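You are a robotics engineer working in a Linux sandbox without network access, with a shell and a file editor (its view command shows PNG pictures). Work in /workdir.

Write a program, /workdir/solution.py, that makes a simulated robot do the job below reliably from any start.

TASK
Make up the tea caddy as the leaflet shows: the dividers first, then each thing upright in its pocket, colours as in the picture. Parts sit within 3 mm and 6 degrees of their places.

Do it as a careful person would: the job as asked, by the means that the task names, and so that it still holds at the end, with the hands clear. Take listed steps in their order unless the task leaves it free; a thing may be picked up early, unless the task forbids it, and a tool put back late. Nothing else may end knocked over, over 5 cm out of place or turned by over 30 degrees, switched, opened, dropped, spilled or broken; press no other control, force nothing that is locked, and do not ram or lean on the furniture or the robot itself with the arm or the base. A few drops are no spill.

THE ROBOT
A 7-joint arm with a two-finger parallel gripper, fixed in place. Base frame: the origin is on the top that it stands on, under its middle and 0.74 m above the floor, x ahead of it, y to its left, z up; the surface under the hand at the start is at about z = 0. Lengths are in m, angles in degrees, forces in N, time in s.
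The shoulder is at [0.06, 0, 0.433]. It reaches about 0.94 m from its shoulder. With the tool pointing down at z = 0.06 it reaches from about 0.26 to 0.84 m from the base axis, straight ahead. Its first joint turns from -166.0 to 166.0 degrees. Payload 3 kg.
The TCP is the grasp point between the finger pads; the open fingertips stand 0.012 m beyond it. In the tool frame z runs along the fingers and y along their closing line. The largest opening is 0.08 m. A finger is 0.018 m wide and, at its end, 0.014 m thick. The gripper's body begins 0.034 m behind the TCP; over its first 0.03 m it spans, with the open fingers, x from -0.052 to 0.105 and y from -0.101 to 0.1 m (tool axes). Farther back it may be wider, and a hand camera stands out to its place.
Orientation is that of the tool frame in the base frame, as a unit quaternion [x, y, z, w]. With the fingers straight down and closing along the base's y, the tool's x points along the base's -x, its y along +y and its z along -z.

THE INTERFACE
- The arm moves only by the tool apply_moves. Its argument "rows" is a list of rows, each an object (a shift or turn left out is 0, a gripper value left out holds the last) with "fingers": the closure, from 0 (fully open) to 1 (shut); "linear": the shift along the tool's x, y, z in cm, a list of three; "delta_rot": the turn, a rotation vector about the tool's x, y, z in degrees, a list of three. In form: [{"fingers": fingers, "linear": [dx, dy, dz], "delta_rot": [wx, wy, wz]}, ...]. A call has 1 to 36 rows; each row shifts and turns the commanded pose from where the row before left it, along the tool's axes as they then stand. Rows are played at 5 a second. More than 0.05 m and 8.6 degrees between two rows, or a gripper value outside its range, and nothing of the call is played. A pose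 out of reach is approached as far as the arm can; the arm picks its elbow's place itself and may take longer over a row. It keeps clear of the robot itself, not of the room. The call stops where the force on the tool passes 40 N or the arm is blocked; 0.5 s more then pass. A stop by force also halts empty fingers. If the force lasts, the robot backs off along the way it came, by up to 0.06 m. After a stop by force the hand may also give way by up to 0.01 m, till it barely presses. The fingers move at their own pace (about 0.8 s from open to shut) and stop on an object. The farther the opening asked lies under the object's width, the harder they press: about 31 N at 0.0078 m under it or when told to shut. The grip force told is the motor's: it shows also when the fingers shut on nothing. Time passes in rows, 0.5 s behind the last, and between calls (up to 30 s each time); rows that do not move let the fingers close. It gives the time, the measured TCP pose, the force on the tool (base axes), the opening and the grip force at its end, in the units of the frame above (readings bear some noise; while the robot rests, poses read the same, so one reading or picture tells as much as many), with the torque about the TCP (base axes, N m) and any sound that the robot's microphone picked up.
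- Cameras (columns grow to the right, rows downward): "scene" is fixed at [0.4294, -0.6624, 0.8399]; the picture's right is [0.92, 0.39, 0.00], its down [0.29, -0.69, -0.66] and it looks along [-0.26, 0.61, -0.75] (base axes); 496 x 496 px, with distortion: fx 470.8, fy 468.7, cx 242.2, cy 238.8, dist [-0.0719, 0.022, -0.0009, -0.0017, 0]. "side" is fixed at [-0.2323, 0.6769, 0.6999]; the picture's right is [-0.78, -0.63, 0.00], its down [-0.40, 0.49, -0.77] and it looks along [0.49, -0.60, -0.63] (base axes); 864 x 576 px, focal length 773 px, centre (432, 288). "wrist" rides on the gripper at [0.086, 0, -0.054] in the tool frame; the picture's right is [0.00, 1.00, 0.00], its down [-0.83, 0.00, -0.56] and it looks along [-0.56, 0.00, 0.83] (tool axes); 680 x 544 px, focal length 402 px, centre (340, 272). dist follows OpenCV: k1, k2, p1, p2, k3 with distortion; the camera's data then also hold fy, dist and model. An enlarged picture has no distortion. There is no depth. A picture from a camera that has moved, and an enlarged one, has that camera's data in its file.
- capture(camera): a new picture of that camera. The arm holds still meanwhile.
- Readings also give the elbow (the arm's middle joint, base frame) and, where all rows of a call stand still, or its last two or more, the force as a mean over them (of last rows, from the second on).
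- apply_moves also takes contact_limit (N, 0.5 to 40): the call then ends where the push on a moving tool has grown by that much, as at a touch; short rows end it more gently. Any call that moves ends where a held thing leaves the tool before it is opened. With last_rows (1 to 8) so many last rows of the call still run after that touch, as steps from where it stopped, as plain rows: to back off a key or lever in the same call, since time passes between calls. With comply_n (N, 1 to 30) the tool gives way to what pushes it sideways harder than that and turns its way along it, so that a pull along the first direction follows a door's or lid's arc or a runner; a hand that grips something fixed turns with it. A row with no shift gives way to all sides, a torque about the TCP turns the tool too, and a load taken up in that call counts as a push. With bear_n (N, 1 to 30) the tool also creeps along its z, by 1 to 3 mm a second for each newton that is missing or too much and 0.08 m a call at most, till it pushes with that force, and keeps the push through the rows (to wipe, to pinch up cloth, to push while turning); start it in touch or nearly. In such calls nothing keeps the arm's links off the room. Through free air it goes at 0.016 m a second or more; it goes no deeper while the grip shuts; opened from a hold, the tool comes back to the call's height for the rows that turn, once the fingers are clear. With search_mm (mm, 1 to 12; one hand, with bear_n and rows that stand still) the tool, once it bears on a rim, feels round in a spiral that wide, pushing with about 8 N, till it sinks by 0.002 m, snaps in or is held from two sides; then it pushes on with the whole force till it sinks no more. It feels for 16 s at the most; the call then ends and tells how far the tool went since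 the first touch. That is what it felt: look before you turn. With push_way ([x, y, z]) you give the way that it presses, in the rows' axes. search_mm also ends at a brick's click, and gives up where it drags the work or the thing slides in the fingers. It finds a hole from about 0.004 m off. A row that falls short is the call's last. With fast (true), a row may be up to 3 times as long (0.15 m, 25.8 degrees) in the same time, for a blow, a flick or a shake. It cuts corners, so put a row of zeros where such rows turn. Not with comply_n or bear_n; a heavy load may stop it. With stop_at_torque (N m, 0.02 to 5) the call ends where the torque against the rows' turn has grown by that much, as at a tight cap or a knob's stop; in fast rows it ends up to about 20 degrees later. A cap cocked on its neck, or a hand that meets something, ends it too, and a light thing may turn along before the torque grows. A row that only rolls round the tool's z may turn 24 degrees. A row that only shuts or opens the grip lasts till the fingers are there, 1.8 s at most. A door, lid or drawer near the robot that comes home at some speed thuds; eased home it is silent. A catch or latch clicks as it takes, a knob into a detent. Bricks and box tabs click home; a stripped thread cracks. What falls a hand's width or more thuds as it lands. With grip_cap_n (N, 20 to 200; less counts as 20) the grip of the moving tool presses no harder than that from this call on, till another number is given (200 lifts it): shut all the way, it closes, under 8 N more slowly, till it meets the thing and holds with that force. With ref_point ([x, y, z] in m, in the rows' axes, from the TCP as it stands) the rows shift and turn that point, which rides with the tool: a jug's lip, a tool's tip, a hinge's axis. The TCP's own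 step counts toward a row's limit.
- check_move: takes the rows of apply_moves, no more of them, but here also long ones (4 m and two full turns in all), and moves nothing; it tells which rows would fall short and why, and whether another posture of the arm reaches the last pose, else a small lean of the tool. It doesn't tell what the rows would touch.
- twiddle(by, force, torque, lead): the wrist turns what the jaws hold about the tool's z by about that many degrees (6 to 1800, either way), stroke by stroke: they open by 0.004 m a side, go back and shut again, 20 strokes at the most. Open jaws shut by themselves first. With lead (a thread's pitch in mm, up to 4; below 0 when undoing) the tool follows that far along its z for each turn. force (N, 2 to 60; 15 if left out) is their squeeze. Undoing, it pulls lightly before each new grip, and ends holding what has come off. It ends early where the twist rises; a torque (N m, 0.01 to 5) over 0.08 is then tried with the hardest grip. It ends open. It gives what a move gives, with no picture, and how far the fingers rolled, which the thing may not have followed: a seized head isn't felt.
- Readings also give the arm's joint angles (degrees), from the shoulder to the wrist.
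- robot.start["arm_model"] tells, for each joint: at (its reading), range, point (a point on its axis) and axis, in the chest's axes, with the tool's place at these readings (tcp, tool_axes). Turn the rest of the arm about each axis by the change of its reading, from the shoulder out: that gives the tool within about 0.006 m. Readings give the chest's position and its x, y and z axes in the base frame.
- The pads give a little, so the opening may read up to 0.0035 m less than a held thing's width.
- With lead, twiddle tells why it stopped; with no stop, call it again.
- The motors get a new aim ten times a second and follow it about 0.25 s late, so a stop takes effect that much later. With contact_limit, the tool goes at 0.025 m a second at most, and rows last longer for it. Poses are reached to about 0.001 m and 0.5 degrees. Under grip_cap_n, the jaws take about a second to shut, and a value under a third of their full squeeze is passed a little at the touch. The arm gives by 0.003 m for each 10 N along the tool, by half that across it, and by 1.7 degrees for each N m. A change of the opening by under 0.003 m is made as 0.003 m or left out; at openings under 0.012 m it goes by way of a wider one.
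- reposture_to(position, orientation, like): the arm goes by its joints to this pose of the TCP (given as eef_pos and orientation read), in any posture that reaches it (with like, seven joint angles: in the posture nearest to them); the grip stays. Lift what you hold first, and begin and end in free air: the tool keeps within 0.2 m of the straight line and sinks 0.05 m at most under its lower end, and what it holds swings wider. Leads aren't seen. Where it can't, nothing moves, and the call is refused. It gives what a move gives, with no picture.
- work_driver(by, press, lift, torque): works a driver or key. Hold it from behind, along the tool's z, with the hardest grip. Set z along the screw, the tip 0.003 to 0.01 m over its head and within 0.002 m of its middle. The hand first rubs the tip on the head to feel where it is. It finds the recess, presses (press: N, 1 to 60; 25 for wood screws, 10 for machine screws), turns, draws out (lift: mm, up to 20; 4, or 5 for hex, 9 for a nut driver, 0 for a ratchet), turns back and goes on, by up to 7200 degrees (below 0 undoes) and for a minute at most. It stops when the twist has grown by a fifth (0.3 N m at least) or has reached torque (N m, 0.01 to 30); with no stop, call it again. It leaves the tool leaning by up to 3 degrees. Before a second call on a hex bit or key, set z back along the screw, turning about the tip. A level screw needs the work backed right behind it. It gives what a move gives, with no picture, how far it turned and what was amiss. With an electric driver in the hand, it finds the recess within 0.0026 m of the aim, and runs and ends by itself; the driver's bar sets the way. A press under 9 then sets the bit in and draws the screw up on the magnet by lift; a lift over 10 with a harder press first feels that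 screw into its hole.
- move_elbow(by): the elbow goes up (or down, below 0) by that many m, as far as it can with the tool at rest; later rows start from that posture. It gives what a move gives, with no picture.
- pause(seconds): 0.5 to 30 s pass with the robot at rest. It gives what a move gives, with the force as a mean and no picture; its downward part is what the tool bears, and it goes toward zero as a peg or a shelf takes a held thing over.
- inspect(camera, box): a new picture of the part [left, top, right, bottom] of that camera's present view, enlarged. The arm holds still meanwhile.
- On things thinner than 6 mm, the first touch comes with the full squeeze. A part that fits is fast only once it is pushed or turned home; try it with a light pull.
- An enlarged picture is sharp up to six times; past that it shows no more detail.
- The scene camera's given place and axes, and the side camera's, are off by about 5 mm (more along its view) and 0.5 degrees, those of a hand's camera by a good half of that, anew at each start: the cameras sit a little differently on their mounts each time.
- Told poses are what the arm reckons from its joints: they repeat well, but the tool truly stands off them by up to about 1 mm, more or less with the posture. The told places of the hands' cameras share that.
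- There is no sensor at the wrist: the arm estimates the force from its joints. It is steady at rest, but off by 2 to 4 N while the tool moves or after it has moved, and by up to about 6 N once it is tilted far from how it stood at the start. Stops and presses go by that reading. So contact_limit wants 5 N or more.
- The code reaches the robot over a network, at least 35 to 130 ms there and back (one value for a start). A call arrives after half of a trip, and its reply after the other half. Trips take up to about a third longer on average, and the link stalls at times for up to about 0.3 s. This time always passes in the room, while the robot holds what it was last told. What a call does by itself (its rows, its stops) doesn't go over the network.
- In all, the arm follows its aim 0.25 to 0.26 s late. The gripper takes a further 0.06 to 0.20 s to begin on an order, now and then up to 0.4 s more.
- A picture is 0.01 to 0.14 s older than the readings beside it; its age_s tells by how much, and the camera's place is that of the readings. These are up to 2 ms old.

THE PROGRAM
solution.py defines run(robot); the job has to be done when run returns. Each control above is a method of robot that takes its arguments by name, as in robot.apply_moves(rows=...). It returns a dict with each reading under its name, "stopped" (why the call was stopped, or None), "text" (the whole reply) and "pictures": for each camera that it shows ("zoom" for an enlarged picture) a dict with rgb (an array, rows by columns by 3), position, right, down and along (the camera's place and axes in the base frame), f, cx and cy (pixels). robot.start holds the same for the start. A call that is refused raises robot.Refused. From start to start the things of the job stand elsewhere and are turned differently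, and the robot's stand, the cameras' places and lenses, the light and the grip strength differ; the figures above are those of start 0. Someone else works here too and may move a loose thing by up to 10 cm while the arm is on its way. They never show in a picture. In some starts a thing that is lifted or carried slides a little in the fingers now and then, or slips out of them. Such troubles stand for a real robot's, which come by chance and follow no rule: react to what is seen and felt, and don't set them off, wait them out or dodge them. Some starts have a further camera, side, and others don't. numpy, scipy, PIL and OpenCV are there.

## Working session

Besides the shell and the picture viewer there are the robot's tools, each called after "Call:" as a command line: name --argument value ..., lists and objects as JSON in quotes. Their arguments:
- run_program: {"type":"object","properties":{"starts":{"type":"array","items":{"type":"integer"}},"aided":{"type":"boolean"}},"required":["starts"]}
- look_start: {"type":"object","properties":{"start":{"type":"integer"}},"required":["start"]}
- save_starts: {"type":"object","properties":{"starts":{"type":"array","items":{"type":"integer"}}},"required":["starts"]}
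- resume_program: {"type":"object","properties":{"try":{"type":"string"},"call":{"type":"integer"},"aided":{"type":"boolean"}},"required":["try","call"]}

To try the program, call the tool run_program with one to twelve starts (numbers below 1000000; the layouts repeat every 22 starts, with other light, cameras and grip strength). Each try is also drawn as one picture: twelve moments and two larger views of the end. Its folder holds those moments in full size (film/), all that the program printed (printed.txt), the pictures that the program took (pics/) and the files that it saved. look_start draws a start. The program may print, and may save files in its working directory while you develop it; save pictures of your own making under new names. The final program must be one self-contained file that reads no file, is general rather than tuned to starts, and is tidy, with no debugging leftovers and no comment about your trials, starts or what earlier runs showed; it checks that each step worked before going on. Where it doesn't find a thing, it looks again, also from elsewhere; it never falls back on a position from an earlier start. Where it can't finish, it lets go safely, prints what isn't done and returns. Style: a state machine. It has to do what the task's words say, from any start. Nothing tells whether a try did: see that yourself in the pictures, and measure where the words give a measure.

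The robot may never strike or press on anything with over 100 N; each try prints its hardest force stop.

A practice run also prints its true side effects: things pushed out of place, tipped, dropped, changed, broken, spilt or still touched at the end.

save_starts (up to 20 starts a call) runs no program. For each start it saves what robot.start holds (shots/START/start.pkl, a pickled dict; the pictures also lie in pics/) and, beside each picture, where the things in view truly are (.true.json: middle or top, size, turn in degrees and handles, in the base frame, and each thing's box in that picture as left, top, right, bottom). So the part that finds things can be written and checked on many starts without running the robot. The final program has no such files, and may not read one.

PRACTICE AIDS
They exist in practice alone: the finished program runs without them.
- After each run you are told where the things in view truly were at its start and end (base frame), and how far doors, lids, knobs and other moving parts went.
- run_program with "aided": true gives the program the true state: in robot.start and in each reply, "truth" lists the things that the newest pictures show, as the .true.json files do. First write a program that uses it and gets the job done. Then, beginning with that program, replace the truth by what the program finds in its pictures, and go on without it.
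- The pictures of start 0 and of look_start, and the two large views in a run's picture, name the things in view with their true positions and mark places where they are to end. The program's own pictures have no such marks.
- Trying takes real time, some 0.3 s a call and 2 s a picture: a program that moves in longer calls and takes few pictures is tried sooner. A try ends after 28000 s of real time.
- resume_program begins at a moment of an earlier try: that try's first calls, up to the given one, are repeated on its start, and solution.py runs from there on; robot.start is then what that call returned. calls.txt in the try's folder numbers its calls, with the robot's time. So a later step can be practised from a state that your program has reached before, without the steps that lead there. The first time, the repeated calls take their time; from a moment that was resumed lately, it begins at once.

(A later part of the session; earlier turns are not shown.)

```bash
cd /workdir && cat src/80_job.py
```

```text
# ------------------------------------------------------------ the machine

SEEN, CLEARLY_BETTER = 0.42, 0.1
JUST_GRASPED = (0.5, 0.7, 0.5, 0.4, 0.15, 0.5)
HELD_STEADY = (0.15, 0.3, 0.15, 0.3, 0.1, 0.3)
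HELD_PIVOTED = (0.2, 0.5, 0.4, 0.5, 3.0, 0.5)
HELD_SLID = (1.0, 0.7, 3.5, 1.2, 3.0, 1.2)
MOST_SETBACKS = 6
MOST_STEPS = 900
SURVEY_HEIGHT = 0.42
MOST_MISSES = 4
HOVER, PRESS = 4 * MM, 2.2 * MM
CIRCLES = MM * np.array([1.2, 1.8, 2.4, 3.0])


class State(Enum):
    SURVEY = auto()
    FIND = auto()
    CHOOSE = auto()
    APPROACH = auto()
    GRASP = auto()
    SLIDE = auto()
    CARRY = auto()
    ALIGN = auto()
    INSERT = auto()
    RELEASE = auto()
    INSPECT = auto()
    RETIRE = auto()
    DONE = auto()


@dataclass
class Transfer:
    """A part on its way to its place, or to a spot on the table."""
    part: Thing
    grip: Grip
    station: Station
    spot: np.ndarray = None
    spin: np.ndarray = None
    grasped: np.ndarray = None
    in_hand: np.ndarray = None
    misses: int = 0

    @property
    def target(self):
        return self.part.holder.pose @ self.part.place if self.spot is None else self.spot

    @property
    def depth(self):
        return self.part.depth if self.spot is None else 4 * MM

    def tool_at(self, height):
        """The tool pose that holds the part so high over its target."""
        return shifted(self.target @ self.spin @ inverse(self.in_hand), height * Z)

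    def foot_heights(self, tool):
        """How high over its target the corners of the part's foot are at a tool pose."""
        corners = lattice([-0.5, 0.5], [-0.5, 0.5], [0]) * self.part.shape.size
        return moved(tool @ self.in_hand, corners)[:, 2] - self.target[2, 3]


def azimuth_of(point):
    return np.degrees(np.arctan2(point[1], point[0]))


def overviews(reach=0.44, height=0.62, azimuths=(-63, -21, 21, 63), yaw=0):
    return [looking_down(turn(2, azimuth) @ (reach, 0, height), azimuth + yaw, CAMERA_LEAN) for azimuth in azimuths]


def close_views(point, height, yaws):
    """Tool poses that look down on a point, with the camera turned in different ways."""
    azimuth = azimuth_of(point)
    camera = turn(2, azimuth) @ (max(np.hypot(*point[:2]), 0.34), 0, height)
    return [looking_down(camera, azimuth + yaw, 25 if yaw else CAMERA_LEAN) for yaw in yaws]


def side_views(pose):
    """Tool poses that look at the long sides of a thing, aslant."""
    return [looking_down(pose[:3, 3] + turn(2, yaw) @ (-back, 0, height), yaw, lean)
            for back, height, lean in ((0.15, 0.24, 5), (0.09, 0.3, 22), (0.2, 0.32, 8))
            for yaw in yaw_of(pose) + np.array([90, -90])]


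def corner_error(shape, pose, wanted):
    """How far sideways the foot of a thing is from where it should be, at worst."""
    corners = lattice([-0.5, 0.5], [-0.5, 0.5], [0]) * shape.size * bool(shape.period)
    return np.linalg.norm((moved(pose, corners) - moved(wanted, corners))[:, :2], axis=1).max()


class Job:
    """The state machine: each state is a method that acts, checks the outcome and names the next state."""

    def __init__(self, robot):
        self.arm, self.table = Arm(robot), Table()
        self.transfer = None
        self.slid = False

    def run(self):
        state = State.SURVEY
        for _ in range(MOST_STEPS):
            state = getattr(self, state.name.lower())()
            if state is State.DONE:
                return
        self.retire()

    # Looking

    @property
    def holding(self):
        return self.transfer is not None and self.transfer.in_hand is not None

    def swing(self, station):
        if not self.holding:
            return self.arm.swing(station, self.table.tall())
        shape = self.transfer.part.shape
        load = moved(self.transfer.in_hand, surface_points(shape.solids, 0.03))
        return self.arm.swing(station, self.table.tall(), load, 22 if shape is POT else 60)

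    def views_from(self, poses):
        """Yields a view from each of the poses that the arm can get to."""
        for pose in poses:
            tall = self.table.tall()
            postures, costs = good_postures([pose], tall)
            clear = least_gap(tall + ROBOT, moved(pose, HAND_OUTLINE)).min() > 0.03
            if clear and len(costs) and self.swing(Station(pose, pose, postures, costs)):
                yield self.look()

    def look(self, spreads=HELD_STEADY):
        """A new view; a held part is measured in it."""
        view = self.arm.look()
        if self.holding:
            transfer, part = self.transfer, self.transfer.part
            guess = view.tool @ transfer.grasped
            seen, slid = (fit(view, self.table.model(part), guess, doubt_in_hand(view.tool, guess, each))
                          for each in (spreads, HELD_SLID))
            if slid.support > seen.support + CLEARLY_BETTER:
                seen, spreads = slid, HELD_SLID
            part.pose, transfer.in_hand = seen.pose, inverse(view.tool) @ seen.pose
            if spreads is not HELD_STEADY:
                transfer.grasped = transfer.in_hand
            view.load = part.solids
        return view

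    def track(self, thing, view, tilt=0.12):
        """Updates the pose of a standing thing from a view; False if it is not about where it was."""
        level = flat(*thing.pose[:3, 3], yaw_of(thing.pose))
        seen, pushed = (self.table.sight(thing, view, prior, level)
                        for prior in (doubt(0.8, 0.5, tilt, 0.4), doubt(4, 1 + tilt, tilt, 2.5)))
        if pushed.support > seen.support + CLEARLY_BETTER:
            seen = pushed
        if seen.support > SEEN:
            thing.pose = seen.pose
        return seen.support > SEEN

    def learn_facing(self, thing):
        for view in self.views_from(side_views(thing.pose)):
            if not self.track(thing, view):
                return thing.lose()
            self.table.note_facing(thing, [self.table.sight(thing, view, doubt(0.5, 0.5, 0.1, 0.3))])
            if thing.facing_known:
                return

    def survey(self):
        """Finds the caddy, calibrates the camera on it and finds the rest."""
        arm, table, caddy = self.arm, self.table, self.table.caddy
        arm.rise_to(SURVEY_HEIGHT)
        views = list(self.views_from(overviews()))
        further = self.views_from(overviews(0.36, 0.55, (40, 0, -40, -90, 90), 60))
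        for thing in (caddy, table.leaflet):
            while not table.discover(thing, views, SURE_CREDIT, drift=5):
                views.append(next(further, None))
                if views[-1] is None:
                    return State.RETIRE
        views += self.views_from(close_views(caddy.pose[:3, 3], 0.36, (90, 0, -90)))
        arm.mount = table.refine([caddy], views, arm.mount, 4)
        table.discover(table.tub, views, 0.1)
        found = [caddy] + [part for part in table.by_size if table.discover(part, views, SURE_CREDIT)]
        arm.mount = table.refine(found, views, arm.mount, 1.5)
        for thing in found:
            if thing.shape.gaps:
                table.note_facing(thing, [table.sight(thing, view, doubt(1, 1, 0.2, 0.4)) for view in views])
        return State.CHOOSE

    def missing(self):
        return [thing for thing in [self.table.caddy] + self.table.parts
                if thing.pose is None and not thing.seated and thing.setbacks < MOST_SETBACKS]

    def find(self):
        """Looks for a missing thing, first around where it was last seen and then all over the table."""
        thing, views = self.missing()[0], []
        nearby = [] if thing.last_seen is None else close_views(thing.last_seen, 0.42, (0, 70, -70))
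        poses = nearby + overviews(0.36, 0.5, (-95, -60, -25, 25, 60, 95), 50) + overviews(0.58, 0.5, (70, 35, -35, -70))
        self.arm.rise_to(0.16)
        for view in self.views_from(poses):
            views.append(view)
            if self.table.discover(thing, views[-4:], SURE_CREDIT):
                break
        else:
            if not self.table.discover(thing, views, LEAST_CREDIT):
                thing.setbacks += MOST_SETBACKS // 2
        if thing.pose is not None and thing.shape.gaps:
            self.table.note_facing(thing, [self.table.sight(thing, view, doubt(1, 1, 0.2, 0.4)) for view in views])
        return State.CARRY if self.holding else State.CHOOSE

    # Planning

    def choose(self):
        """Picks the next part in the leaflet's order that the hand can take to its place."""
        table, self.transfer = self.table, None
        if self.missing():
            return State.FIND
        if table.caddy.pose is None:
            return State.RETIRE
        if not self.slid:
            self.slid, self.transfer = True, self.plan_slide()
        for step in table.steps:
            waiting = [part for part in step if not part.seated and part.pose is not None
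                       and part.setbacks < MOST_SETBACKS and (part.holder is table.caddy or part.holder.seated)]
            for part in [table.caddy] + waiting:
                if not part.facing_known and self.transfer is None:
                    self.learn_facing(part)
                    if part.pose is None:
                        return State.FIND
            for plan in (self.plan, self.plan_detour):
                for part in waiting:
                    self.transfer = self.transfer or plan(part)
            if self.transfer:
                return State.APPROACH
            if step[0].shape in (LONG_DIVIDER, SHORT_DIVIDER) and not all(part.seated for part in step):
                break
        return State.INSPECT

    def plan(self, part, spot=None):
        target = part.holder.pose @ part.place if spot is None else spot
        options = [grip for grip in GRIPS[part.shape] if grip not in part.bad_grips]
        found = best_transfer(options, part.pose, target, turns_of(part.shape), self.table.site(part, part.pose),
                              self.table.site(part, target), self.arm.joints)
        return found and Transfer(part, *found, spot)

    def plan_if(self, part, mover, pose):
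        """Whether a part could be taken to its place if a thing stood elsewhere."""
        actual, mover.pose = mover.pose, pose
        possible = self.plan(part) is not None
        mover.pose = actual
        return possible

    def plan_detour(self, part):
        """Plans to set a part, or a neighbour that is in its way, down on a free spot."""
        def away(other):
            return distance(other.pose, part.pose)[0]

        loose = [other for other in self.table.parts if not other.seated and other.pose is not None
                 and other.shape not in (LONG_DIVIDER, SHORT_DIVIDER) and away(other) < 0.15]
        for mover in sorted(loose, key=away):
            if mover is not part and not self.plan_if(part, mover, None):
                continue
            for spot in self.table.spots_for(mover)[:6]:
                transfer = self.plan(mover, spot)
                if transfer and self.plan_if(part, mover, spot):
                    return transfer
        return None

    def plan_slide(self):
        """Plans to slide the caddy a little outward if it stands too near the robot to work in."""
        caddy = self.table.caddy
        room = STAND.gap(moved(caddy.pose, CADDY.edges["point"]) * (1, 1, 0) + STAND.pose[2, 3] * Z).min()
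        if room > 0.05:
            return None
        side = np.sign(caddy.pose[:3, 1] @ caddy.pose[:3, 3])
        caddy.bad_grips = [grip for grip in GRIPS[CADDY] if grip.tool[1, 3] * side < 0]
        return self.plan(caddy, shifted(caddy.pose, min(0.04, 0.075 - room) * side * caddy.pose[:3, 1]))

    # Handling

    def setback(self, reason, lost=False):
        """Gives up this try at a part, with the hand open and clear."""
        part, grip = self.transfer.part, self.transfer.grip
        print(f"{part.name}: {reason}")
        part.setbacks += 1
        self.transfer.in_hand = None
        self.arm.set_gap(grip.ready)
        self.arm.rise_to(self.transfer.station.above[2, 3])
        if lost:
            part.lose()
        return State.CHOOSE

    def approach(self):
        """Brings the open hand down to just over the part, watching the part on the way."""
        arm, part, grip = self.arm, self.transfer.part, self.transfer.grip
        planned = part.pose
        arm.set_gap(grip.ready)
        if not self.swing(self.transfer.station):
            part.bad_grips.append(grip)
            return self.setback("no way to it")
        if not self.track(part, self.look()):
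            return self.setback("not where it was", lost=True)
        if corner_error(part.shape, part.pose, planned) > 5 * MM:
            return State.CHOOSE
        over = part.shape.size[2] - grip.tool[2, 3] + FINGERTIP + 12 * MM
        if not arm.go(shifted(part.pose @ grip.tool, over * Z), touch=TOUCH):
            part.bad_grips.append(grip)
            return self.setback("the hand was stopped over it")
        if not self.track(part, self.look()):
            return self.setback("not where it was", lost=True)
        return State.GRASP

    def gripping(self):
        return abs(self.arm.gap - self.transfer.grip.held) < 2.5 * MM

    def grasp(self):
        arm, transfer = self.arm, self.transfer
        part, grip = transfer.part, transfer.grip
        if not arm.go(part.pose @ grip.tool, 4 * MM, TOUCH):
            part.bad_grips.append(grip)
            return self.setback("the fingers were stopped beside it")
        arm.set_gap(grip.asked)
        if not self.gripping():
            return self.setback("the fingers did not close on it", lost=True)
        if part is self.table.caddy:
            return State.SLIDE
        self.table.note_free_spot(part)
        transfer.grasped = transfer.in_hand = inverse(arm.look().tool) @ part.pose
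        self.look(JUST_GRASPED)
        if not (arm.rise_to(transfer.station.above[2, 3]) and self.gripping()):
            return self.setback("it did not come up", lost=True)
        self.look()
        return State.CARRY

    def slide(self):
        arm, caddy, grip = self.arm, self.table.caddy, self.transfer.grip
        arm.go(self.transfer.spot @ grip.tool, 4 * MM, 2 * TOUCH)
        caddy.pose = arm.pose @ inverse(grip.tool)
        caddy.pose = flat(*caddy.pose[:2, 3], 0, yaw_of(caddy.pose))
        arm.set_gap(grip.loose)
        arm.rise_to(self.transfer.station.above[2, 3])
        if not self.track(caddy, self.look()):
            caddy.lose()
        return State.CHOOSE

    def dropped(self):
        self.transfer.part.pose = self.arm.pose @ self.transfer.in_hand
        return self.setback("it slipped out of the fingers", lost=True)

    def carry(self):
        """Takes the part to over its target."""
        arm, transfer = self.arm, self.transfer
        if self.table.caddy.pose is None:
            return State.FIND if self.missing() else State.RETIRE
        site, choices = self.table.site(transfer.part, transfer.target), []
        for spin in turns_of(transfer.part.shape):
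            station = site.station(transfer.target @ spin @ inverse(transfer.in_hand), transfer.grip.loose)
            if station:
                choices.append((station.nearest(arm.joints, 1)[1][0], spin, station))
        for _, transfer.spin, transfer.station in sorted(choices, key=lambda choice: choice[0])[:4]:
            arrived = self.swing(transfer.station)
            if not self.gripping():
                return self.dropped()
            if arrived:
                return State.ALIGN
        return self.put_aside("no way to its place")

    def put_aside(self, reason):
        """Sends the held part to a free spot instead, to be gripped anew."""
        transfer, part = self.transfer, self.transfer.part
        print(f"{part.name}: {reason}")
        part.setbacks += 1
        part.bad_grips.append(transfer.grip)
        spots = self.table.spots_for(part)
        if not spots or part.setbacks > MOST_SETBACKS + 3:
            return State.RETIRE
        transfer.spot, transfer.misses = spots[part.setbacks % len(spots)], 0
        self.arm.rise_to(transfer.station.above[2, 3])
        return State.CARRY

    def measure(self, spreads=HELD_STEADY):
        """Measures the held part and its holder in one picture; False if the caddy is gone."""
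        view, transfer, caddy = self.look(spreads), self.transfer, self.table.caddy
        if transfer.spot is not None:
            return True
        if not self.track(caddy, view):
            return False
        if transfer.part.holder is not caddy:
            self.track(transfer.part.holder, view)
        return True

    def sidestep(self):
        """The small shift that gives the part most room on its way down past its neighbours."""
        transfer = self.transfer
        foot = moved(transfer.target, surface_points(transfer.part.shape.solids[:1], 0.008) * (1, 1, 0))
        shifts = lattice([0, -2.5, 2.5], [0, -2.5, 2.5], [0]) * MM
        points = foot + shifts[:, None] + (transfer.depth + 2 * HOVER) * Z
        room = least_gap(self.table.solids(transfer.part), points).min(1)
        return shifts[np.argmax(np.minimum(room, 3 * MM) - 0.1 * np.abs(shifts).sum(1))]

    def align(self):
        """Lowers the part to just over its pocket, correcting its way by the pictures."""
        arm, transfer = self.arm, self.transfer
        expected = transfer.target
        if not self.measure():
            self.table.caddy.lose()
            return State.FIND
        if distance(expected, transfer.target)[0] > 8 * MM:
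            return State.CARRY
        aside, hover = self.sidestep(), transfer.depth + HOVER
        for height in (transfer.foot_heights(arm.pose).min() - HOVER, hover, hover):
            free = arm.go(shifted(transfer.tool_at(max(height, hover)), aside), touch=TOUCH)
            if not self.gripping():
                return self.dropped()
            if not free:
                return self.missed()
            if height == hover:
                wanted = transfer.tool_at(hover)
                self.measure()
                if corner_error(transfer.part.shape, *(tool @ transfer.in_hand for tool in (wanted, transfer.tool_at(hover)))) < MM:
                    break
        return State.INSERT

    def missed(self):
        """Lifts the part off what it has caught on, to try again."""
        transfer = self.transfer
        self.arm.rise_to(transfer.station.above[2, 3])
        if not self.gripping():
            return self.dropped()
        self.look(HELD_PIVOTED)
        transfer.misses += 1
        return State.ALIGN if transfer.misses < MOST_MISSES else self.put_aside("it does not go in")

    def ease_to(self, height, slack):
        """Presses the part lightly down to a height; while something holds it up, it circles, wider and deeper.

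        The slack is how far over its aim each corner of the part is when it hangs free.
        """
        arm, transfer = self.arm, self.transfer
        arm.go(transfer.tool_at(height), 2 * MM)
        for radius in CIRCLES:
            held = transfer.foot_heights(arm.look(free=False).tool) - transfer.foot_heights(arm.aim) - slack
            if held.max() < 1.0 * MM and np.ptp(held) < 0.5 * MM:
                return
            arm.circle(transfer.tool_at(height - radius + CIRCLES[0]), radius)

    def insert(self):
        """Feels the part into its pocket and lowers it until it stands on the floor."""
        arm, transfer = self.arm, self.transfer
        if not arm.go(transfer.tool_at(transfer.depth + HOVER / 2), touch=2 * TOUCH):
            return self.missed()
        slack = transfer.foot_heights(arm.look().tool) - transfer.foot_heights(arm.aim)
        height = transfer.depth
        for _ in range(3):
            self.ease_to(height - PRESS, slack - slack.mean())
            arm.go(transfer.tool_at(-PRESS), 2 * MM, TOUCH)
            if not self.gripping():
                return self.dropped()
            height = transfer.foot_heights(arm.pose).mean()
            if height < 2 * MM:
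                return State.RELEASE
        return self.missed()

    def release(self):
        """Lets go, draws the hand back and checks that the part has stayed in its place."""
        arm, transfer, part = self.arm, self.transfer, self.transfer.part
        arm.set_gap(transfer.grip.loose)
        transfer.in_hand = None
        arm.rise_to(transfer.station.above[2, 3])
        view = self.look()
        part.pose = transfer.target @ transfer.spin
        if not self.track(part, view, tilt=1.5):
            return self.setback("not where it was put", lost=True)
        if transfer.spot is None:
            self.track(part.holder, view)
            if not part.settle():
                return self.setback("not in its place")
        return State.CHOOSE

    # Finishing

    def inspect(self):
        """Looks over the whole caddy."""
        self.arm.rise_to(0.16)
        list(self.views_from(close_views(self.table.caddy.pose[:3, 3], 0.36, (0,))))
        return State.RETIRE

    def retire(self):
        """Lets go of anything that is held, lifts the hand clear and reports."""
        if self.holding:
            lowest = (self.arm.pose @ self.transfer.in_hand)[2, 3]
            self.arm.go(shifted(self.arm.pose, -lowest * Z), 5 * MM, TOUCH)
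            self.arm.set_gap(self.transfer.grip.loose)
        self.arm.rise_to(0.2)
        undone = [part.name for part in self.table.parts if not part.seated]
        print("Not in place: " + ", ".join(undone) if undone else "The tea caddy is made up.")
        return State.DONE


def run(robot):
    Job(robot).run()
```

```bash
cd /workdir && cat exp/trace.py summ.py devr.py sub.py; ls runs
```

```text
# ---- development wrapper
import pickle, time, traceback
np.set_printoptions(precision=2, suppress=True, linewidth=200)
LOG = []
TRUE_NAME = {'red': 'breakfast tea carton', 'yellow': 'camomile tea carton', 'green': 'mint tea carton', 'blue': 'jasmine tea carton', 'gold': 'gold coffee pod', 'purple': 'purple coffee pod', 'teal': 'teal coffee pod', 'long': 'long divider', 'pod': 'pod block', 'sugar': 'sugar pot', 'lid': 'sugar pot lid', 'caddy': 'tea caddy'}
def true_name(n):
    w = n.split(); return TRUE_NAME.get(w[0]) or ('tea cup' if w[-1] == 'cup' else 'short divider')
class Spy:
    def __init__(s, robot): s.robot, s.start, s.Refused, s.n, s.pics, s.truth, s.t = robot, robot.start, robot.Refused, 0, 0, None, 0
    def __getattr__(s, name):
        def f(**k):
            s.n += 1
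            try: r = getattr(s.robot, name)(**k)
            except s.robot.Refused as e:
                print('   #%d %s REFUSED %s' % (s.n, name, str(e)[:200]), np.array(s.last['joint angles']), '->', np.array(k.get('like', []))); raise
            if name in ('capture', 'inspect'): s.pics += 1; s.truth = r.get('truth')
            else:
                s.t = r.get('t', s.t); s.last = r
                if r.get('stopped'): print('   #%d %s stopped: %s z=%.4f F=%s gap=%.4f' % (s.n, name, r['stopped'].replace('the force on the tool changed by as much as was asked', 'touch').split('; the commanded pose now lies')[0], r['eef_pos'][2], r['wrist_force'], r['finger_gap']))
            return r
        return f
def true_pose(spy, thing, near):
    c = [t for t in spy.truth or [] if t['name'] == true_name(thing.name)]
    if not c: return None
    t = min(c, key=lambda t: np.linalg.norm(np.array(t['centre'][:2]) - near[:2, 3]))
    return t
def cmp_truth(spy, thing):
    if thing.pose is None: return ''
    t = true_pose(spy, thing, thing.pose)
    if t is None: return ''
    mid = moved(thing.pose, thing.shape.size * Z / 2)
    d = (mid - t['centre']) * 1000
    return ' err %s yaw %.2f tilt %.2f/%s' % (d, wrapped(yaw_of(thing.pose) - t['yaw'], thing.shape.period) if thing.shape.period else 0, tilt_of(thing.pose), t['tilt'])
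def verdict(things):
    cad = [t for t in things if t[0] == 'tea caddy']
    if not cad: return 'no caddy'
    C = flat(cad[0][1][0], cad[0][1][1], cad[0][1][2] - 0.016, cad[0][2]); T = Table(); out = []; worst = 0
    def nominal(p): return C if p is T.caddy else nominal(p.holder) @ p.place
    for p in T.parts:
        P = nominal(p); mid = moved(P, p.shape.size * Z / 2)
        c = [t for t in things if t[0] == true_name(p.name)]
        if not c: out.append(p.name + ' unseen'); continue
        t = min(c, key=lambda t: np.linalg.norm(t[1] - mid)); e = np.linalg.norm(t[1] - mid) * 1000
        a = abs(wrapped(t[2] - yaw_of(P), p.shape.period)) if p.shape.period else 0
        worst = max(worst, e)
        if e > 2.8 or a > 4 or t[3] > 3: out.append('%s %.1f mm %.0f deg tilt %s' % (p.name, e, a, t[3]))
    return ('BAD ' + '; '.join(out) if out else 'OK') + ' worst %.1f' % worst
def run(robot):
    spy = Spy(robot); job = Job(spy); t0 = time.process_time()
    g = globals(); real_fit = g['fit']; fits = []
    def logged_fit(*a, **k):
        r = real_fit(*a, **k); fits.append(r); return r
    g['fit'] = logged_fit
    for st in State:
        if st is State.DONE: continue
        def wrap(f, st=st):
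            def w():
                tr = job.transfer
                print('%s %s #%d t=%.0f cpu=%.0f' % (st.name, tr.part.name if tr else '', spy.n, spy.t, time.process_time() - t0), ('miss %d' % tr.misses) if tr and tr.misses else '')
                out = f()
                if st is State.CHOOSE and job.transfer:
                    tr = job.transfer; T = tr.grip.tool
                    print('   plan', tr.part.name, 'grip', T[:3, 3] * 1000, 'yaw %.0f lean %.0f' % (yaw_of(T) + 180, np.degrees(np.arcsin(T[2, 0]))), 'cost %.0f' % tr.station.costs.min(), 'spot' if tr.spot is not None else '')
                if st is State.SURVEY:
                    print('   mount', nudge_between(MOUNT, job.arm.mount) * np.array([1000] * 3 + [57.3] * 3))
                    for th in job.table.things: print('  ', th.name, None if th.pose is None else th.pose[:3, 3] * 1000, '' if th.pose is None else '%.1f' % yaw_of(th.pose), 'facing %.1f' % th.facing if th.shape.gaps else '')
                if st is State.INSERT and tr.in_hand is not None:
                    print('   inserted', nudge_between(tr.target @ tr.spin, job.arm.pose @ tr.in_hand) * np.array([1000] * 3 + [57.3] * 3), 'F', spy.last['wrist_force'])
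                if st is State.RELEASE and tr.part.seated:
                    print('   seat', nudge_between(tr.part.place, tr.part.seat) * np.array([1000] * 3 + [57.3] * 3))
                return out
            return w
        setattr(job, st.name.lower(), wrap(getattr(job, st.name.lower())))
    look, track = job.look, job.track
    def logged_look(*a):
        del fits[:]
        before = {t.name: t.pose for t in job.table.things}
        tr = job.transfer; grasped = tr.grasped if job.holding else None
        v = look(*a)
        LOG.append(dict(aim=job.arm.aim, pic=spy.pics, call=spy.n, tool=v.tool, gap=v.gap, mount=v.mount, truth=spy.truth, poses=before, joints=job.arm.joints, part=tr.part.name if tr else None, grasped=grasped, in_hand=tr.in_hand if tr else None, force=getattr(spy, 'last', {}).get('wrist_force')))
        if job.holding:
            print('   p%d held sup %s gap %.1f d %s%s' % (spy.pics, np.array([f.support for f in fits]), v.gap * 1000, nudge_between(inverse(tr.grip.tool), tr.in_hand) * np.array([1000] * 3 + [57.3] * 3), cmp_truth(spy, tr.part)))
        return v
    def logged_track(thing, view, *a, **k):
        del fits[:]; old = thing.pose
        ok = track(thing, view, *a, **k)
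        print('   p%d %s sup %s len %.0f moved %s%s' % (spy.pics, thing.name, np.array([f.support for f in fits]), fits[-1].length * 1000, (nudge_between(old, thing.pose) * np.array([1000] * 3 + [57.3] * 3))[[0, 1, 2, 5]], cmp_truth(spy, thing)))
        return ok
    job.look, job.track = logged_look, logged_track
    circle = job.arm.circle
    def logged_circle(middle, radius):
        tr = job.transfer
        print('   circle %.1f at %.1f held %s F %s' % (radius * 1000, tr.foot_heights(job.arm.aim).mean() * 1000, (tr.foot_heights(job.arm.pose) - tr.foot_heights(job.arm.aim)) * 1000, spy.last['wrist_force']))
        return circle(middle, radius)
    job.arm.circle = logged_circle
    try: job.run()
    except Exception: print(traceback.format_exc())
    pickle.dump(LOG, open('log.pkl', 'wb'))
    if spy.truth: print('FINAL', verdict([(t['name'], t['centre'], t['yaw'], t['tilt']) for t in spy.truth]))
    print(('.' * 99 + '\n') * 40)
    print('END calls %d pics %d t=%.0f cpu=%.0f' % (spy.n, spy.pics, spy.t, time.process_time() - t0))
# usage: python3 summ.py runs/019*   -> anomalies of traced runs
import sys,re
def vec(s): return [float(x) for x in s.split()]
for d in sys.argv[1:]:
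    print('==',d); state=''; last=None; refused=0; circ=[]
    for l in open(d+'/printed.txt'):
        l=l.rstrip()
        if not l or l.startswith('...'): continue
        if re.match(r'[A-Z]{4,} ',l) and not l.startswith(('END','FINAL')):
            if circ: print('  ',state,'circles',' '.join(circ)); circ=[]
            state=l.split(' t=')[0]
            if l.startswith('GRASP'): last=None
            if l.startswith(('FIND','SLIDE')): print('  ',l)
            continue
        m=re.match(r'\s+p(\d+) held sup \[(.*?)\] gap (\S+) d \[(.*?)\](.*)',l)
        if m:
            s,dv=vec(m[2]),vec(m[4])
            if max(s)<0.45 or (last and max(abs(a-b) for a,b in zip(dv,last))>0.6) or (not last and max(map(abs,dv))>1.6): print('  ',state,'|',re.sub(r'\s+',' ',l)[:150], 'was',last)
            last=dv; continue
        m=re.match(r'\s+p(\d+) (.*?) sup \[(.*?)\] len (\d+) moved \[(.*?)\]',l)
        if m:
            if (max(vec(m[3]))<0.48 and not (m[2]=='sugar pot' and 'lid' in state)) or max(map(abs,vec(m[5])))>2.2: print('  ',state,'|',re.sub(r'\s+',' ',l)[:140])
            continue
        if 'REFUSED' in l: refused+=1; continue
        if 'circle' in l: w=l.split(); circ.append(w[1]+'@'+w[3]); continue
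        if 'stopped' in l and l.startswith('   #'):
            if not state.startswith('INSERT') or 'touch' not in l: print('  ',state,'|',l.strip()[:170])
            continue
        if l.startswith('   plan'):
            if 'spot' in l or float(l.split('cost')[1].split()[0])>700: print('  ',l.strip())
            continue
        if l.startswith('   seat') or l.startswith('   inserted') or l.startswith('   mount'): continue
        if l.startswith('   ') and state.startswith('SURVEY'):
            if 'None' in l: print('  ',l.strip())
            continue
        print('  ',l[:200] if l.startswith(('END','FINAL','The','Not')) else state+' > '+l[:200], 'refused %d'%refused if l.startswith('END') else '')
from devv import *
import lib
def run_log(p):
    L=pickle.load(open(p+'/log.pkl','rb')); files=sorted(f for f in glob.glob(p+'/pics/*.png') if not os.path.basename(f).startswith('000'))
    files.sort(key=lambda f:int(os.path.basename(f).split('_')[0]))
    for l in L: l['file']=files[l['pic']-1]
    return {l['pic']:l for l in L}
def view_of(l,mount=None): return View(loadpic(l['file']),l['tool'],l['gap'],l['mount'] if mount is None else mount)
SHAPES={t.name:t.shape for t in Table().things}
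def things_of(l,held=True):
    T=[[n,SHAPES[n],P] for n,P in l['poses'].items() if P is not None]
    if l['in_hand'] is not None:
        for t in T:
            if t[0]==l['part']: t[2]=l['tool']@l['in_hand']
    return T
def show(p,pics,name='v/s.png',cols=2,draw=True,gain=0.6,crop=None,up=1):
    L=run_log(p); ims=[]
    for k in pics:
        v=view_of(L[k]); im=overlay(v,things_of(L[k]) if draw else [],gain,up)
        if crop: im=im[crop[1]*up:crop[3]*up,crop[0]*up:crop[2]*up]
        ims.append(im)
    grid(ims,cols,name,pics)
def sub(path,a,b):
    s=open(path).read(); assert a in s,(path,a); assert s.count(a)==1,('many',path,a); open(path,'w').write(s.replace(a,b,1))
def between(path,a,b,new):
    s=open(path).read(); i=s.index(a); j=s.index(b,i); open(path,'w').write(s[:i]+new+s[j:])
003_start0
004_start0
005_start0
006_start0
006_start3
007_start3
008_start0
009_start0
010_start22
010_start28
011_start24
011_start25
011_start28
011_start29
011_start31
011_start36
011_start39
011_start43
012_start3
013_start3
013_start8
014_start3
015_start3
016_start8
017_start3
018_start8
019_start0
019_start2
019_start6
019_start7
```

View /workdir/start0/pics/000_scene.png

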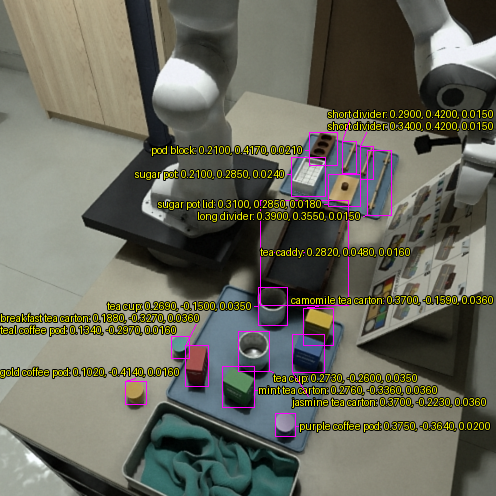

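```bash
cd /workdir && python3 summ.py runs/019* | cut -c1-220 | head -190
```

```text
== runs/019_start0
   GRASP purple pod #149 |  p52 held sup [0.26 0.3 ] gap 32.0 d [-0.6 -0.14 -0.16 -0.13 -0.1 0.05] err [ 1.79 1.31 -0.64] yaw 0.00 tilt 0.09/0 was None
   GRASP purple pod #149 |  p53 held sup [0.28 0.36] gap 32.0 d [-0.62 -0.13 -0.16 -0.16 -0.11 0.05] err [ 2.01 1.34 -1.51] yaw 0.00 tilt 0.15/0 was [-0.6, -0.14, -0.16, -0.13, -0.1, 0.05]
   ALIGN purple pod #159 |  p54 held sup [0.27 0.34] gap 32.0 d [-0.61 -0.1 -0.18 -0.16 -0.11 0.05] err [ 1.65 1.42 -0.85] yaw 0.00 tilt 0.24/0 was [-0.62, -0.13, -0.16, -0.16, -0.11, 0.05]
   ALIGN purple pod #159 |  p55 held sup [0.22 0.25] gap 32.0 d [-0.61 -0.09 -0.17 -0.16 -0.11 0.05] err [ 2.71 1.58 -0.82] yaw 0.00 tilt 0.23/0 was [-0.61, -0.1, -0.18, -0.16, -0.11, 0.05]
   GRASP teal pod #209 |  p72 held sup [0.26 0.24] gap 32.0 d [-0.02 -0.22 -0.39 0.14 -0.17 0.12] err [ 0.66 0.97 -0.84] yaw 0.00 tilt 0.02/0 was None
   ALIGN yellow carton #274 |  p95 held sup [0.42 0.44] gap 47.3 d [-1.21 -0.06 -0.18 -0.21 -0.23 -0.1 ] err [ 0.16 0.61 -0.51] yaw -0.21 tilt 0.17/0 was [-1.12, -0.05, -0.16, -0.19, -0.19, -0.17]
   ALIGN green carton #333 |  p115 caddy sup [0.44 0.44] len 499 moved [-0.03 0.23 0.19 0.01] err [ 0.99 0.76 -0.83] yaw -0.07 tilt 0.06/0
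   The tea caddy is made up. 
   FINAL OK worst 1.4 
   END calls 456 pics 159 t=622 cpu=71 refused 5
== runs/019_start2
   plan caddy grip [ 0. 64. 32.] yaw 360 lean 12 cost 132 spot
   SLIDE caddy #33 t=70 cpu=24
   SLIDE caddy #33 | #34 apply_moves stopped: stopped in row 8: touch z=0.0300 F=[3.4, -0.7, 0.5] gap=0.0089
   GRASP purple pod #171 |  p57 held sup [0.3 0.31] gap 32.0 d [ 0.49 0.11 -0.75 -0.15 0.01 0.28] err [-1.55 1.37 -1.21] yaw 0.00 tilt 0.36/0 was [0.51, 0.2, -0.72, -0.16, 0.01, 0.28]
   ALIGN purple pod #180 |  p58 held sup [0.19 0.26] gap 32.0 d [ 0.51 0.15 -0.72 -0.16 0.01 0.28] err [ 0.1 0.23 -1.42] yaw 0.00 tilt 0.33/0 was [0.49, 0.11, -0.75, -0.15, 0.01, 0.28]
   ALIGN purple pod #180 |  p59 held sup [0.2 0.24] gap 32.0 d [ 0.51 0.15 -0.71 -0.15 0.01 0.28] err [ 0.11 -0.46 -0.82] yaw 0.00 tilt 0.33/0 was [0.51, 0.15, -0.72, -0.16, 0.01, 0.28]
   APPROACH teal pod #219 |  p74 teal pod sup [0.28 0.29] len 101 moved [0. 0. 0. 0.] err [-2.09 -0.03 -1.76] yaw 0.00 tilt 0.01/0
   APPROACH teal pod #219 > teal pod: not where it was 
   FIND  #227 t=323 cpu=43
   APPROACH teal pod #235 |  p78 teal pod sup [0.32 0.33] len 101 moved [0. 0. 0. 0.] err [-2.05 0.08 -1.11] yaw 0.00 tilt 0.01/0
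   APPROACH teal pod #235 > teal pod: not where it was 
   FIND  #244 t=348 cpu=45
   APPROACH teal pod #252 |  p82 teal pod sup [0.31 0.3 ] len 101 moved [0. 0. 0. 0.] err [-2.14 0.32 -1.4 ] yaw 0.00 tilt 0.01/0
   APPROACH teal pod #252 > teal pod: not where it was 
   FIND  #261 t=372 cpu=47
   APPROACH teal pod #269 |  p86 teal pod sup [0.33 0.33] len 101 moved [0. 0. 0. 0.] err [-2.2 0.27 -1.51] yaw 0.00 tilt 0.01/0
   APPROACH teal pod #269 > teal pod: not where it was 
   FIND  #278 t=396 cpu=49
   APPROACH teal pod #286 |  p90 teal pod sup [0.27 0.28] len 101 moved [0. 0. 0. 0.] err [-2.18 0.09 -1.58] yaw 0.00 tilt 0.01/0
   APPROACH teal pod #286 > teal pod: not where it was 
   FIND  #295 t=420 cpu=51
   APPROACH teal pod #303 |  p94 teal pod sup [0.31 0.31] len 101 moved [0. 0. 0. 0.] err [-1.9 0.33 -1.19] yaw 0.00 tilt 0.01/0
   APPROACH teal pod #303 > teal pod: not where it was 
   ALIGN red carton #328 |  p101 caddy sup [0.4 0.52] len 503 moved [-3.95 -0.04 -0.28 0.09] err [-4.92 0.45 -1.46] yaw 0.52 tilt 0.04/0
   INSERT red carton #334 |  p116 held sup [0.24 0.46] gap 30.6 d [ 6.84 -2.89 0.47 2.83 7.77 1.08] err [ -0.32 -1.08 -12.89] yaw 0.25 tilt 8.62/23 was [-1.17, -0.01, 0.13, -0.12, -0.16, 0.07]
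   INSERT red carton #334 circles 1.2@19.8 1.8@19.8 2.4@19.2 3.0@18.6 1.2@15.3 1.8@15.3 2.4@14.7 3.0@14.1 1.2@10.9 1.8@10.9 2.4@10.3 3.0@9.7
   ALIGN red carton #368 |  p117 caddy sup [0.55 0.55] len 867 moved [ 3.06 -0.06 0.34 0.01] err [-1.09 0.57 -1.33] yaw 0.48 tilt 0.02/0
   ALIGN red carton #368 |  p118 caddy sup [0.29 0.29] len 357 moved [0. 0. 0. 0.] err [-1.09 0.57 -1.33] yaw 0.48 tilt 0.02/0
   INSERT red carton #372 circles 1.2@11.9 1.8@11.9 1.2@2.8 1.8@2.8 2.4@2.2 3.0@1.6
   ALIGN yellow carton #411 |  p135 caddy sup [0.46 0.47] len 469 moved [-0.1 0.51 0.16 0.08] err [-1.5 1.44 -0.71] yaw 0.56 tilt 0.08/0
   plan green carton grip [ 0.  0. 65.] yaw 90 lean -0 cost 249 spot
   ALIGN green carton #495 |  p165 held sup [0.7 0.83] gap 47.4 d [-1.51 0.34 0.45 -0.46 -0.6 -0.18] err [-0.78 -0.47 -1.31] yaw 0.58 tilt 0.89/0 was [-0.98, 0.24, 0.45, -0.28, 0.18, -0.11]
   ALIGN left cup #578 |  p195 caddy sup [0.47 0.58] len 315 moved [-7.34 0. -0.8 0.15] err [-8.93 0.22 -2.3 ] yaw 0.57 tilt 0.01/0
   ALIGN left cup #578 |  p196 caddy sup [0.29 0.32] len 382 moved [0. 0. 0. 0.] err [-8.93 0.22 -2.3 ] yaw 0.57 tilt 0.01/0
   RELEASE left cup #589 |  p199 caddy sup [0.25 0.38] len 801 moved [0. 0. 0. 0.] err [-8.93 0.22 -2.3 ] yaw 0.57 tilt 0.01/0
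   ALIGN right cup #607 |  p205 caddy sup [0.24 0.4 ] len 273 moved [0. 0. 0. 0.] err [-8.93 0.22 -2.3 ] yaw 0.57 tilt 0.01/0
   FIND right cup #608 t=836 cpu=82
   FIND right cup #608 |  p210 held sup [0.4 0.54] gap 55.8 d [-2.67 -0.11 -3.39 0. -2.89 0.16] err [ 1.37 -0.26 1.97] yaw 0.00 tilt 43.32/46 was [-0.61, -0.11, 0.24, 0.09, -0.43, 0.16]
   ALIGN right cup #641 |  p215 held sup [0.2 0.47] gap 55.8 d [-1.3 0.13 0.32 -0.08 -1.21 0.18] err [-1.15 -0.15 0.64] yaw 0.00 tilt 1.81/2 was [-2.81, 0.12, -3.44, -0.19, -2.93, 0.19]
   ALIGN right cup #641 |  p215 caddy sup [0.39 0.4 ] len 180 moved [0. 0. 0. 0.] err [-2.76 0.53 -1.7 ] yaw 0.57 tilt 0.04/0
   Not in place: teal pod 
   FINAL BAD teal pod 392.9 mm 0 deg tilt 0; red carton 9.5 mm 0 deg tilt 48; left cup 6.1 mm 0 deg tilt 0 worst 392.9 
   END calls 658 pics 219 t=906 cpu=95 refused 9
== runs/019_start6
   gold pod None
   teal pod None
   red carton None
   green carton None
   FIND  #23 t=30 cpu=21
   FIND  #53 t=88 cpu=25
   FIND  #83 t=126 cpu=27
   FIND  #113 t=163 cpu=30
   plan caddy grip [ 0. 64. 32.] yaw 360 lean -0 cost 37 spot
   SLIDE caddy #152 t=216 cpu=33
   SLIDE caddy #152 | #153 apply_moves stopped: stopped in row 3: touch z=0.0312 F=[3.9, -1.7, 1.4] gap=0.0090
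   GRASP teal pod #329 |  p115 held sup [0.41 0.42] gap 32.3 d [-0.34 -0.01 0.26 -0.11 0.16 -0.24] err [ 1.6 0.82 -0.43] yaw 0.00 tilt 0.08/0 was None
   GRASP teal pod #329 |  p116 held sup [0.38 0.42] gap 32.3 d [-0.37 -0.02 0.26 -0.1 0.17 -0.24] err [ 1.33 1.17 -0.32] yaw 0.00 tilt 0.11/0 was [-0.34, -0.01, 0.26, -0.11, 0.16, -0.24]
   ALIGN teal pod #338 |  p117 held sup [0.54 0.71] gap 32.3 d [-2.02 0.21 0.98 -0.47 -0.07 -0.33] err [ 0.19 0.04 -1.41] yaw 0.00 tilt 0.74/1 was [-0.37, -0.02, 0.26, -0.1, 0.17, -0.24]
   ALIGN teal pod #338 |  p117 caddy sup [0.42 0.46] len 853 moved [ 0.02 0.96 -0.3 -0.06] err [ 0.17 1.67 -1.11] yaw 0.18 tilt 0.08/0
   ALIGN teal pod #338 |  p118 pod block sup [0.49 0.66] len 340 moved [ 0.26 3.38 -0.01 -0.1 ] err [ 0.68 4.2 -1.07] yaw 0.19 tilt 0.13/0
   INSERT teal pod #344 |  p130 held sup [0.19 0.21] gap 32.2 d [ 2.33 -0.42 2.72 -0.23 7.89 -0.22] err [ 0.8 -2.97 -6.05] yaw 0.00 tilt 7.68/24 was [-2.03, 0.19, 0.97, -0.47, -0.07, -0.33]
   INSERT teal pod #344 circles 1.2@13.8 1.8@13.8 2.4@13.2 3.0@12.6 1.2@10.9 1.8@10.9 2.4@10.3 3.0@9.7
   ALIGN teal pod #371 |  p131 held sup [0.21 0.23] gap 32.2 d [ 2.37 -0.56 2.77 -0.17 7.9 -0.21] err [ 0.72 -2.91 -6.18] yaw 0.00 tilt 7.67/24 was [2.33, -0.42, 2.72, -0.23, 7.89, -0.22]
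   ALIGN teal pod #371 |  p131 caddy sup [0.34 0.36] len 848 moved [0. 0. 0. 0.] err [-0.09 1.28 -1.08] yaw 0.27 tilt 0.09/0
   FIND teal pod #372 t=502 cpu=54 miss 1
   FIND teal pod #372 |  p132 held sup [0.21 0.34] gap 32.2 d [ 1.38 -0.84 3.93 0.17 6.34 -0.14] err [ 1.81 0.36 -7.98] yaw 0.00 tilt 28.33/46 was [2.37, -0.56, 2.77, -0.17, 7.9, -0.21]
   FIND teal pod #372 |  p133 held sup [0.26 0.27] gap 32.2 d [ 1.38 -0.95 3.94 0.24 6.34 -0.12] err [ 1.87 2.75 -7.74] yaw 0.00 tilt 19.35/37 was [1.38, -0.84, 3.93, 0.17, 6.34, -0.14]
   FIND teal pod #372 |  p134 held sup [0.2 0.26] gap 32.2 d [ 1.41 -0.92 3.96 0.18 6.34 -0.13] err [-0.25 -0.77 -8.19] yaw 0.00 tilt 19.27/37 was [1.38, -0.95, 3.94, 0.24, 6.34, -0.12]
   FIND teal pod #372 |  p135 held sup [0.33 0.31] gap 32.2 d [ 1.37 -0.86 3.92 0.17 6.33 -0.14] err [ 2.04 1.1 -8.12] yaw 0.00 tilt 28.40/46 was [1.41, -0.92, 3.96, 0.18, 6.34, -0.13]
   ALIGN teal pod #388 |  p136 held sup [0.29 0.3 ] gap 32.2 d [ 1.36 -0.93 3.9 0.21 6.33 -0.13] err [ 1.67 -3.43 -6.83] yaw 0.00 tilt 0.03/18 was [1.37, -0.86, 3.92, 0.17, 6.33, -0.14]
   ALIGN teal pod #388 |  p137 held sup [0.16 0.2 ] gap 32.2 d [ 1.38 -0.84 3.93 0.19 6.34 -0.14] err [ 1.55 -3.43 -6.43] yaw 0.00 tilt 0.17/18 was [1.36, -0.93, 3.9, 0.21, 6.33, -0.13]
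   ALIGN teal pod #388 |  p137 pod block sup [0.36 0.43] len 344 moved [0. 0. 0. 0.] err [ 0.47 0.26 -0.98] yaw 0.28 tilt 0.04/0
   INSERT teal pod #392 |  p145 held sup [0.14 0.22] gap 32.2 d [ 2.93 -0.1 4.27 -0.09 8.9 -0.21] err [ 2.83 -5.41 -8.11] yaw 0.00 tilt 2.31/30 was [1.38, -0.84, 3.93, 0.19, 6.34, -0.14]
   INSERT teal pod #392 circles 1.2@6.8 1.8@6.8 2.4@6.2 3.0@5.6
   ALIGN teal pod #412 |  p146 held sup [0.15 0.26] gap 32.2 d [ 5.87 -0.12 10.59 -0.13 13.37 -0.2 ] err [ 2.24 -3.22 -15.11] yaw 0.00 tilt 6.72/29 was [2.93, -0.1, 4.27, -0.09, 8.9, -0.21]
   ALIGN teal pod #412 |  p147 held sup [0.22 0.21] gap 32.2 d [ 5.87 -0.13 10.59 -0.14 13.37 -0.2 ] err [ 2.88 -4.19 -14.25] yaw 0.00 tilt 0.47/23 was [5.87, -0.12, 10.59, -0.13, 13.37, -0.2]
   INSERT teal pod #416 circles 1.2@13.8 1.8@13.8 2.4@13.2 3.0@12.6
   RELEASE teal pod #434 |  p155 teal pod sup [0.19 0.33] len 81 moved [0. 0. 0. 0.] err [ 1.17 -4.46 -6.81] yaw 0.00 tilt 0.04/49
   RELEASE teal pod #434 > teal pod: not where it was put 
   FIND  #439 t=586 cpu=60
   FIND  #479 t=633 cpu=62
   ALIGN red carton #533 |  p187 caddy sup [0.34 0.51] len 777 moved [-0.23 5.23 -0.14 0.37] err [-0.05 0.79 -0.98] yaw -0.40 tilt 0.03/0
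   ALIGN yellow carton #562 |  p198 held sup [0.33 0.34] gap 47.5 d [-0.24 0.03 0.19 -0.15 -0. 0.04] err [ 0.28 -0.28 -1.09] yaw -0.50 tilt 0.10/0 was [-0.35, 0.05, 0.22, -0.15, -0.03, 0.05]
   plan green carton grip [ 0.  0. 65.] yaw 90 lean -0 cost 197 spot
   ALIGN sugar pot #669 |  p238 caddy sup [0.35 0.35] len 488 moved [0. 0. 0. 0.] err [ 1.5 1.13 -0.75] yaw -0.28 tilt 0.22/0
   ALIGN left cup #723 |  p257 caddy sup [0.37 0.37] len 528 moved [0. 0. 0. 0.] err [ 0.19 1.83 -0.91] yaw -0.31 tilt 0.01/0
   FIND left cup #724 t=941 cpu=82
   FIND left cup #724 |  p259 held sup [0.42 0.6 ] gap 55.8 d [-2.03 -0.09 0.02 -0.05 -1.45 -0.06] err [ 0.45 1.03 -0.62] yaw 0.00 tilt 23.79/25 was [-0.28, 0.07, -0.37, -0.13, -0.1, -0.05]
   FIND left cup #724 |  p263 held sup [0.44 0.56] gap 55.2 d [-5.08 -0.05 -1.92 -0.13 -4.46 -0.08] err [1.65 1.18 0.26] yaw 0.00 tilt 29.35/32 was [-2.47, -0.07, -0.28, -0.06, -1.61, -0.07]
   FIND left cup #773 t=1005 cpu=95
   FIND left cup #773 |  p271 held sup [0.3 0.56] gap 55.2 d [-7.27 0.06 -2.21 -0.13 -6.66 -0.07] err [1.38 0.33 0.45] yaw 0.00 tilt 27.36/30 was [-4.99, 0.3, -1.93, -0.36, -4.43, -0.08]
   FIND left cup #773 |  p282 held sup [0.34 0.63] gap 55.2 d [-11.61 0.18 -2.91 -0.25 -10.61 -0.09] err [1.45 0.51 0.79] yaw 0.00 tilt 23.26/25 was [-7.4, 0.18, -2.27, -0.29, -6.7, -0.07]
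   RETIRE left cup #818 | #819 apply_moves stopped: stopped in row 34: touch z=0.0808 F=[0.0, -3.0, 3.7] gap=0.0552
   Not in place: teal pod, left cup, right cup 
   FINAL BAD purple pod 3.2 mm 0 deg tilt 0; teal pod 6.2 mm 0 deg tilt 49; left cup 407.6 mm 0 deg tilt 0; right cup 223.7 mm 0 deg tilt 0 worst 407.6 
   END calls 821 pics 283 t=1087 cpu=108 refused 10
== runs/019_start7
   right divider None  facing 0.0
   pod block None
   right cup None
   FIND  #23 t=32 cpu=23
   FIND  #42 t=79 cpu=25
   FIND  #61 t=103 cpu=27
   ALIGN long divider #87 |  p28 held sup [0.52 0.68] gap 4.0 d [ 0.27 0.17 1.35 -0.96 0.03 -0.21] err [ 0.72 -0.93 -0.43] yaw 0.41 tilt 0.52/0 was [0.24, 0.1, -0.43, -0.46, -0.07, -0.19]
   GRASP left divider #109 |  p38 held sup [0.72 0.85] gap 4.0 d [-0.45 0.36 2.12 -1.17 -0.61 -0.31] err [ 1.05 -1.19 -0.85] yaw 0.31 tilt 1.17/1 was [-0.12, -0.02, -0.03, -0.22, 0.03, -0.2]
   INSERT left divider #124 circles 1.2@19.8 1.8@19.8 2.4@19.2 3.0@18.6
   ALIGN right divider #155 |  p52 held sup [0.68 0.86] gap 4.0 d [-0.36 0.15 0.59 -0.78 -1.41 -0.36] err [ 1.66 -0.96 -0.16] yaw 0.25 tilt 1.62/1 was [0.02, -0.07, -0.75, -0.18, 0.07, -0.13]
   APPROACH pod block #167 |  p57 pod block sup [0.75 0.77] len 608 moved [-1.6 -0.53 2.85 -0.02] err [ 0.99 -0.88 -1.16] yaw 0.15 tilt 0.07/0
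   APPROACH purple pod #195 |  p68 purple pod sup [0.43 0.45] len 101 moved [ 0.19 -0. 0.55 0. ] err [ 2.33 -1.86 -1.02] yaw 0.00 tilt 0.02/0
   GRASP purple pod #201 |  p70 held sup [0.29 0.34] gap 32.0 d [-0.41 0.12 -0.09 -0.17 0.2 -0.2 ] err [ 2.12 -2.24 -0.76] yaw 0.00 tilt 0.04/0 was None
   GRASP purple pod #201 |  p71 held sup [0.34 0.41] gap 32.0 d [-0.44 0.06 -0.14 -0.17 0.18 -0.2 ] err [ 2.02 -1.59 -0.74] yaw 0.00 tilt 0.14/0 was [-0.41, 0.12, -0.09, -0.17, 0.2, -0.2]
   ALIGN purple pod #209 |  p73 held sup [0.38 0.38] gap 32.0 d [-0.4 0.16 -0.09 -0.2 0.18 -0.2 ] err [ 1.01 0.19 -1.23] yaw 0.00 tilt 0.21/0 was [-0.38, 0.09, -0.05, -0.19, 0.18, -0.2]
   plan teal pod grip [ 0.   0.  32.2] yaw 270 lean 45 cost 437 spot
   ALIGN teal pod #267 |  p92 held sup [0.16 0.77] gap 31.9 d [ 0.95 0.35 -0.48 -0.52 5.41 -0.47] err [ 1.59 -0.44 -0.32] yaw 0.00 tilt 5.37/6 was [-0.34, -0.06, 0.29, 0.03, 0.21, 0.01]
   GRASP teal pod #286 |  p100 held sup [0.4 0.42] gap 32.0 d [-0.12 -0.22 -0.48 0.08 -0.06 0.08] err [-0.09 0.3 -0.62] yaw 0.00 tilt 0.19/1 was None
   GRASP teal pod #286 |  p101 held sup [0.21 0.28] gap 32.0 d [-0.14 -0.24 -0.49 0.11 -0.06 0.08] err [ 0.02 0.43 -0.53] yaw 0.00 tilt 0.20/1 was [-0.12, -0.22, -0.48, 0.08, -0.06, 0.08]
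   GRASP yellow carton #342 |  p120 held sup [0.42 0.43] gap 47.2 d [-0.88 -0.35 -0.53 0.17 0.02 0.15] err [ 1.56 -0.28 -1.14] yaw -0.01 tilt 0.19/0 was None
   INSERT yellow carton #355 circles 1.2@19.8
   ALIGN sugar pot #441 |  p154 held sup [0.41 0.43] gap 74.1 d [ 0.19 -0.26 -0.15 0.08 -0.2 -0.05] err [ 0.12 -0.28 -1.49] yaw 0.03 tilt 0.09/0 was [0.06, -0.12, -0.18, 0.09, -0.26, -0.03]
   ALIGN lid #469 |  p163 held sup [0.68 0.75] gap 16.6 d [ 0.25 -0.24 0.85 -0.07 -0.07 -1.25] err [ 1.65 -0.77 -0.22] yaw 0.25 tilt 0.05/0 was [0.11, -0.2, 0.6, 0.05, -0.05, 0.2]
   The tea caddy is made up. 
   FINAL OK worst 1.6 
   END calls 540 pics 188 t=734 cpu=79 refused 8
```

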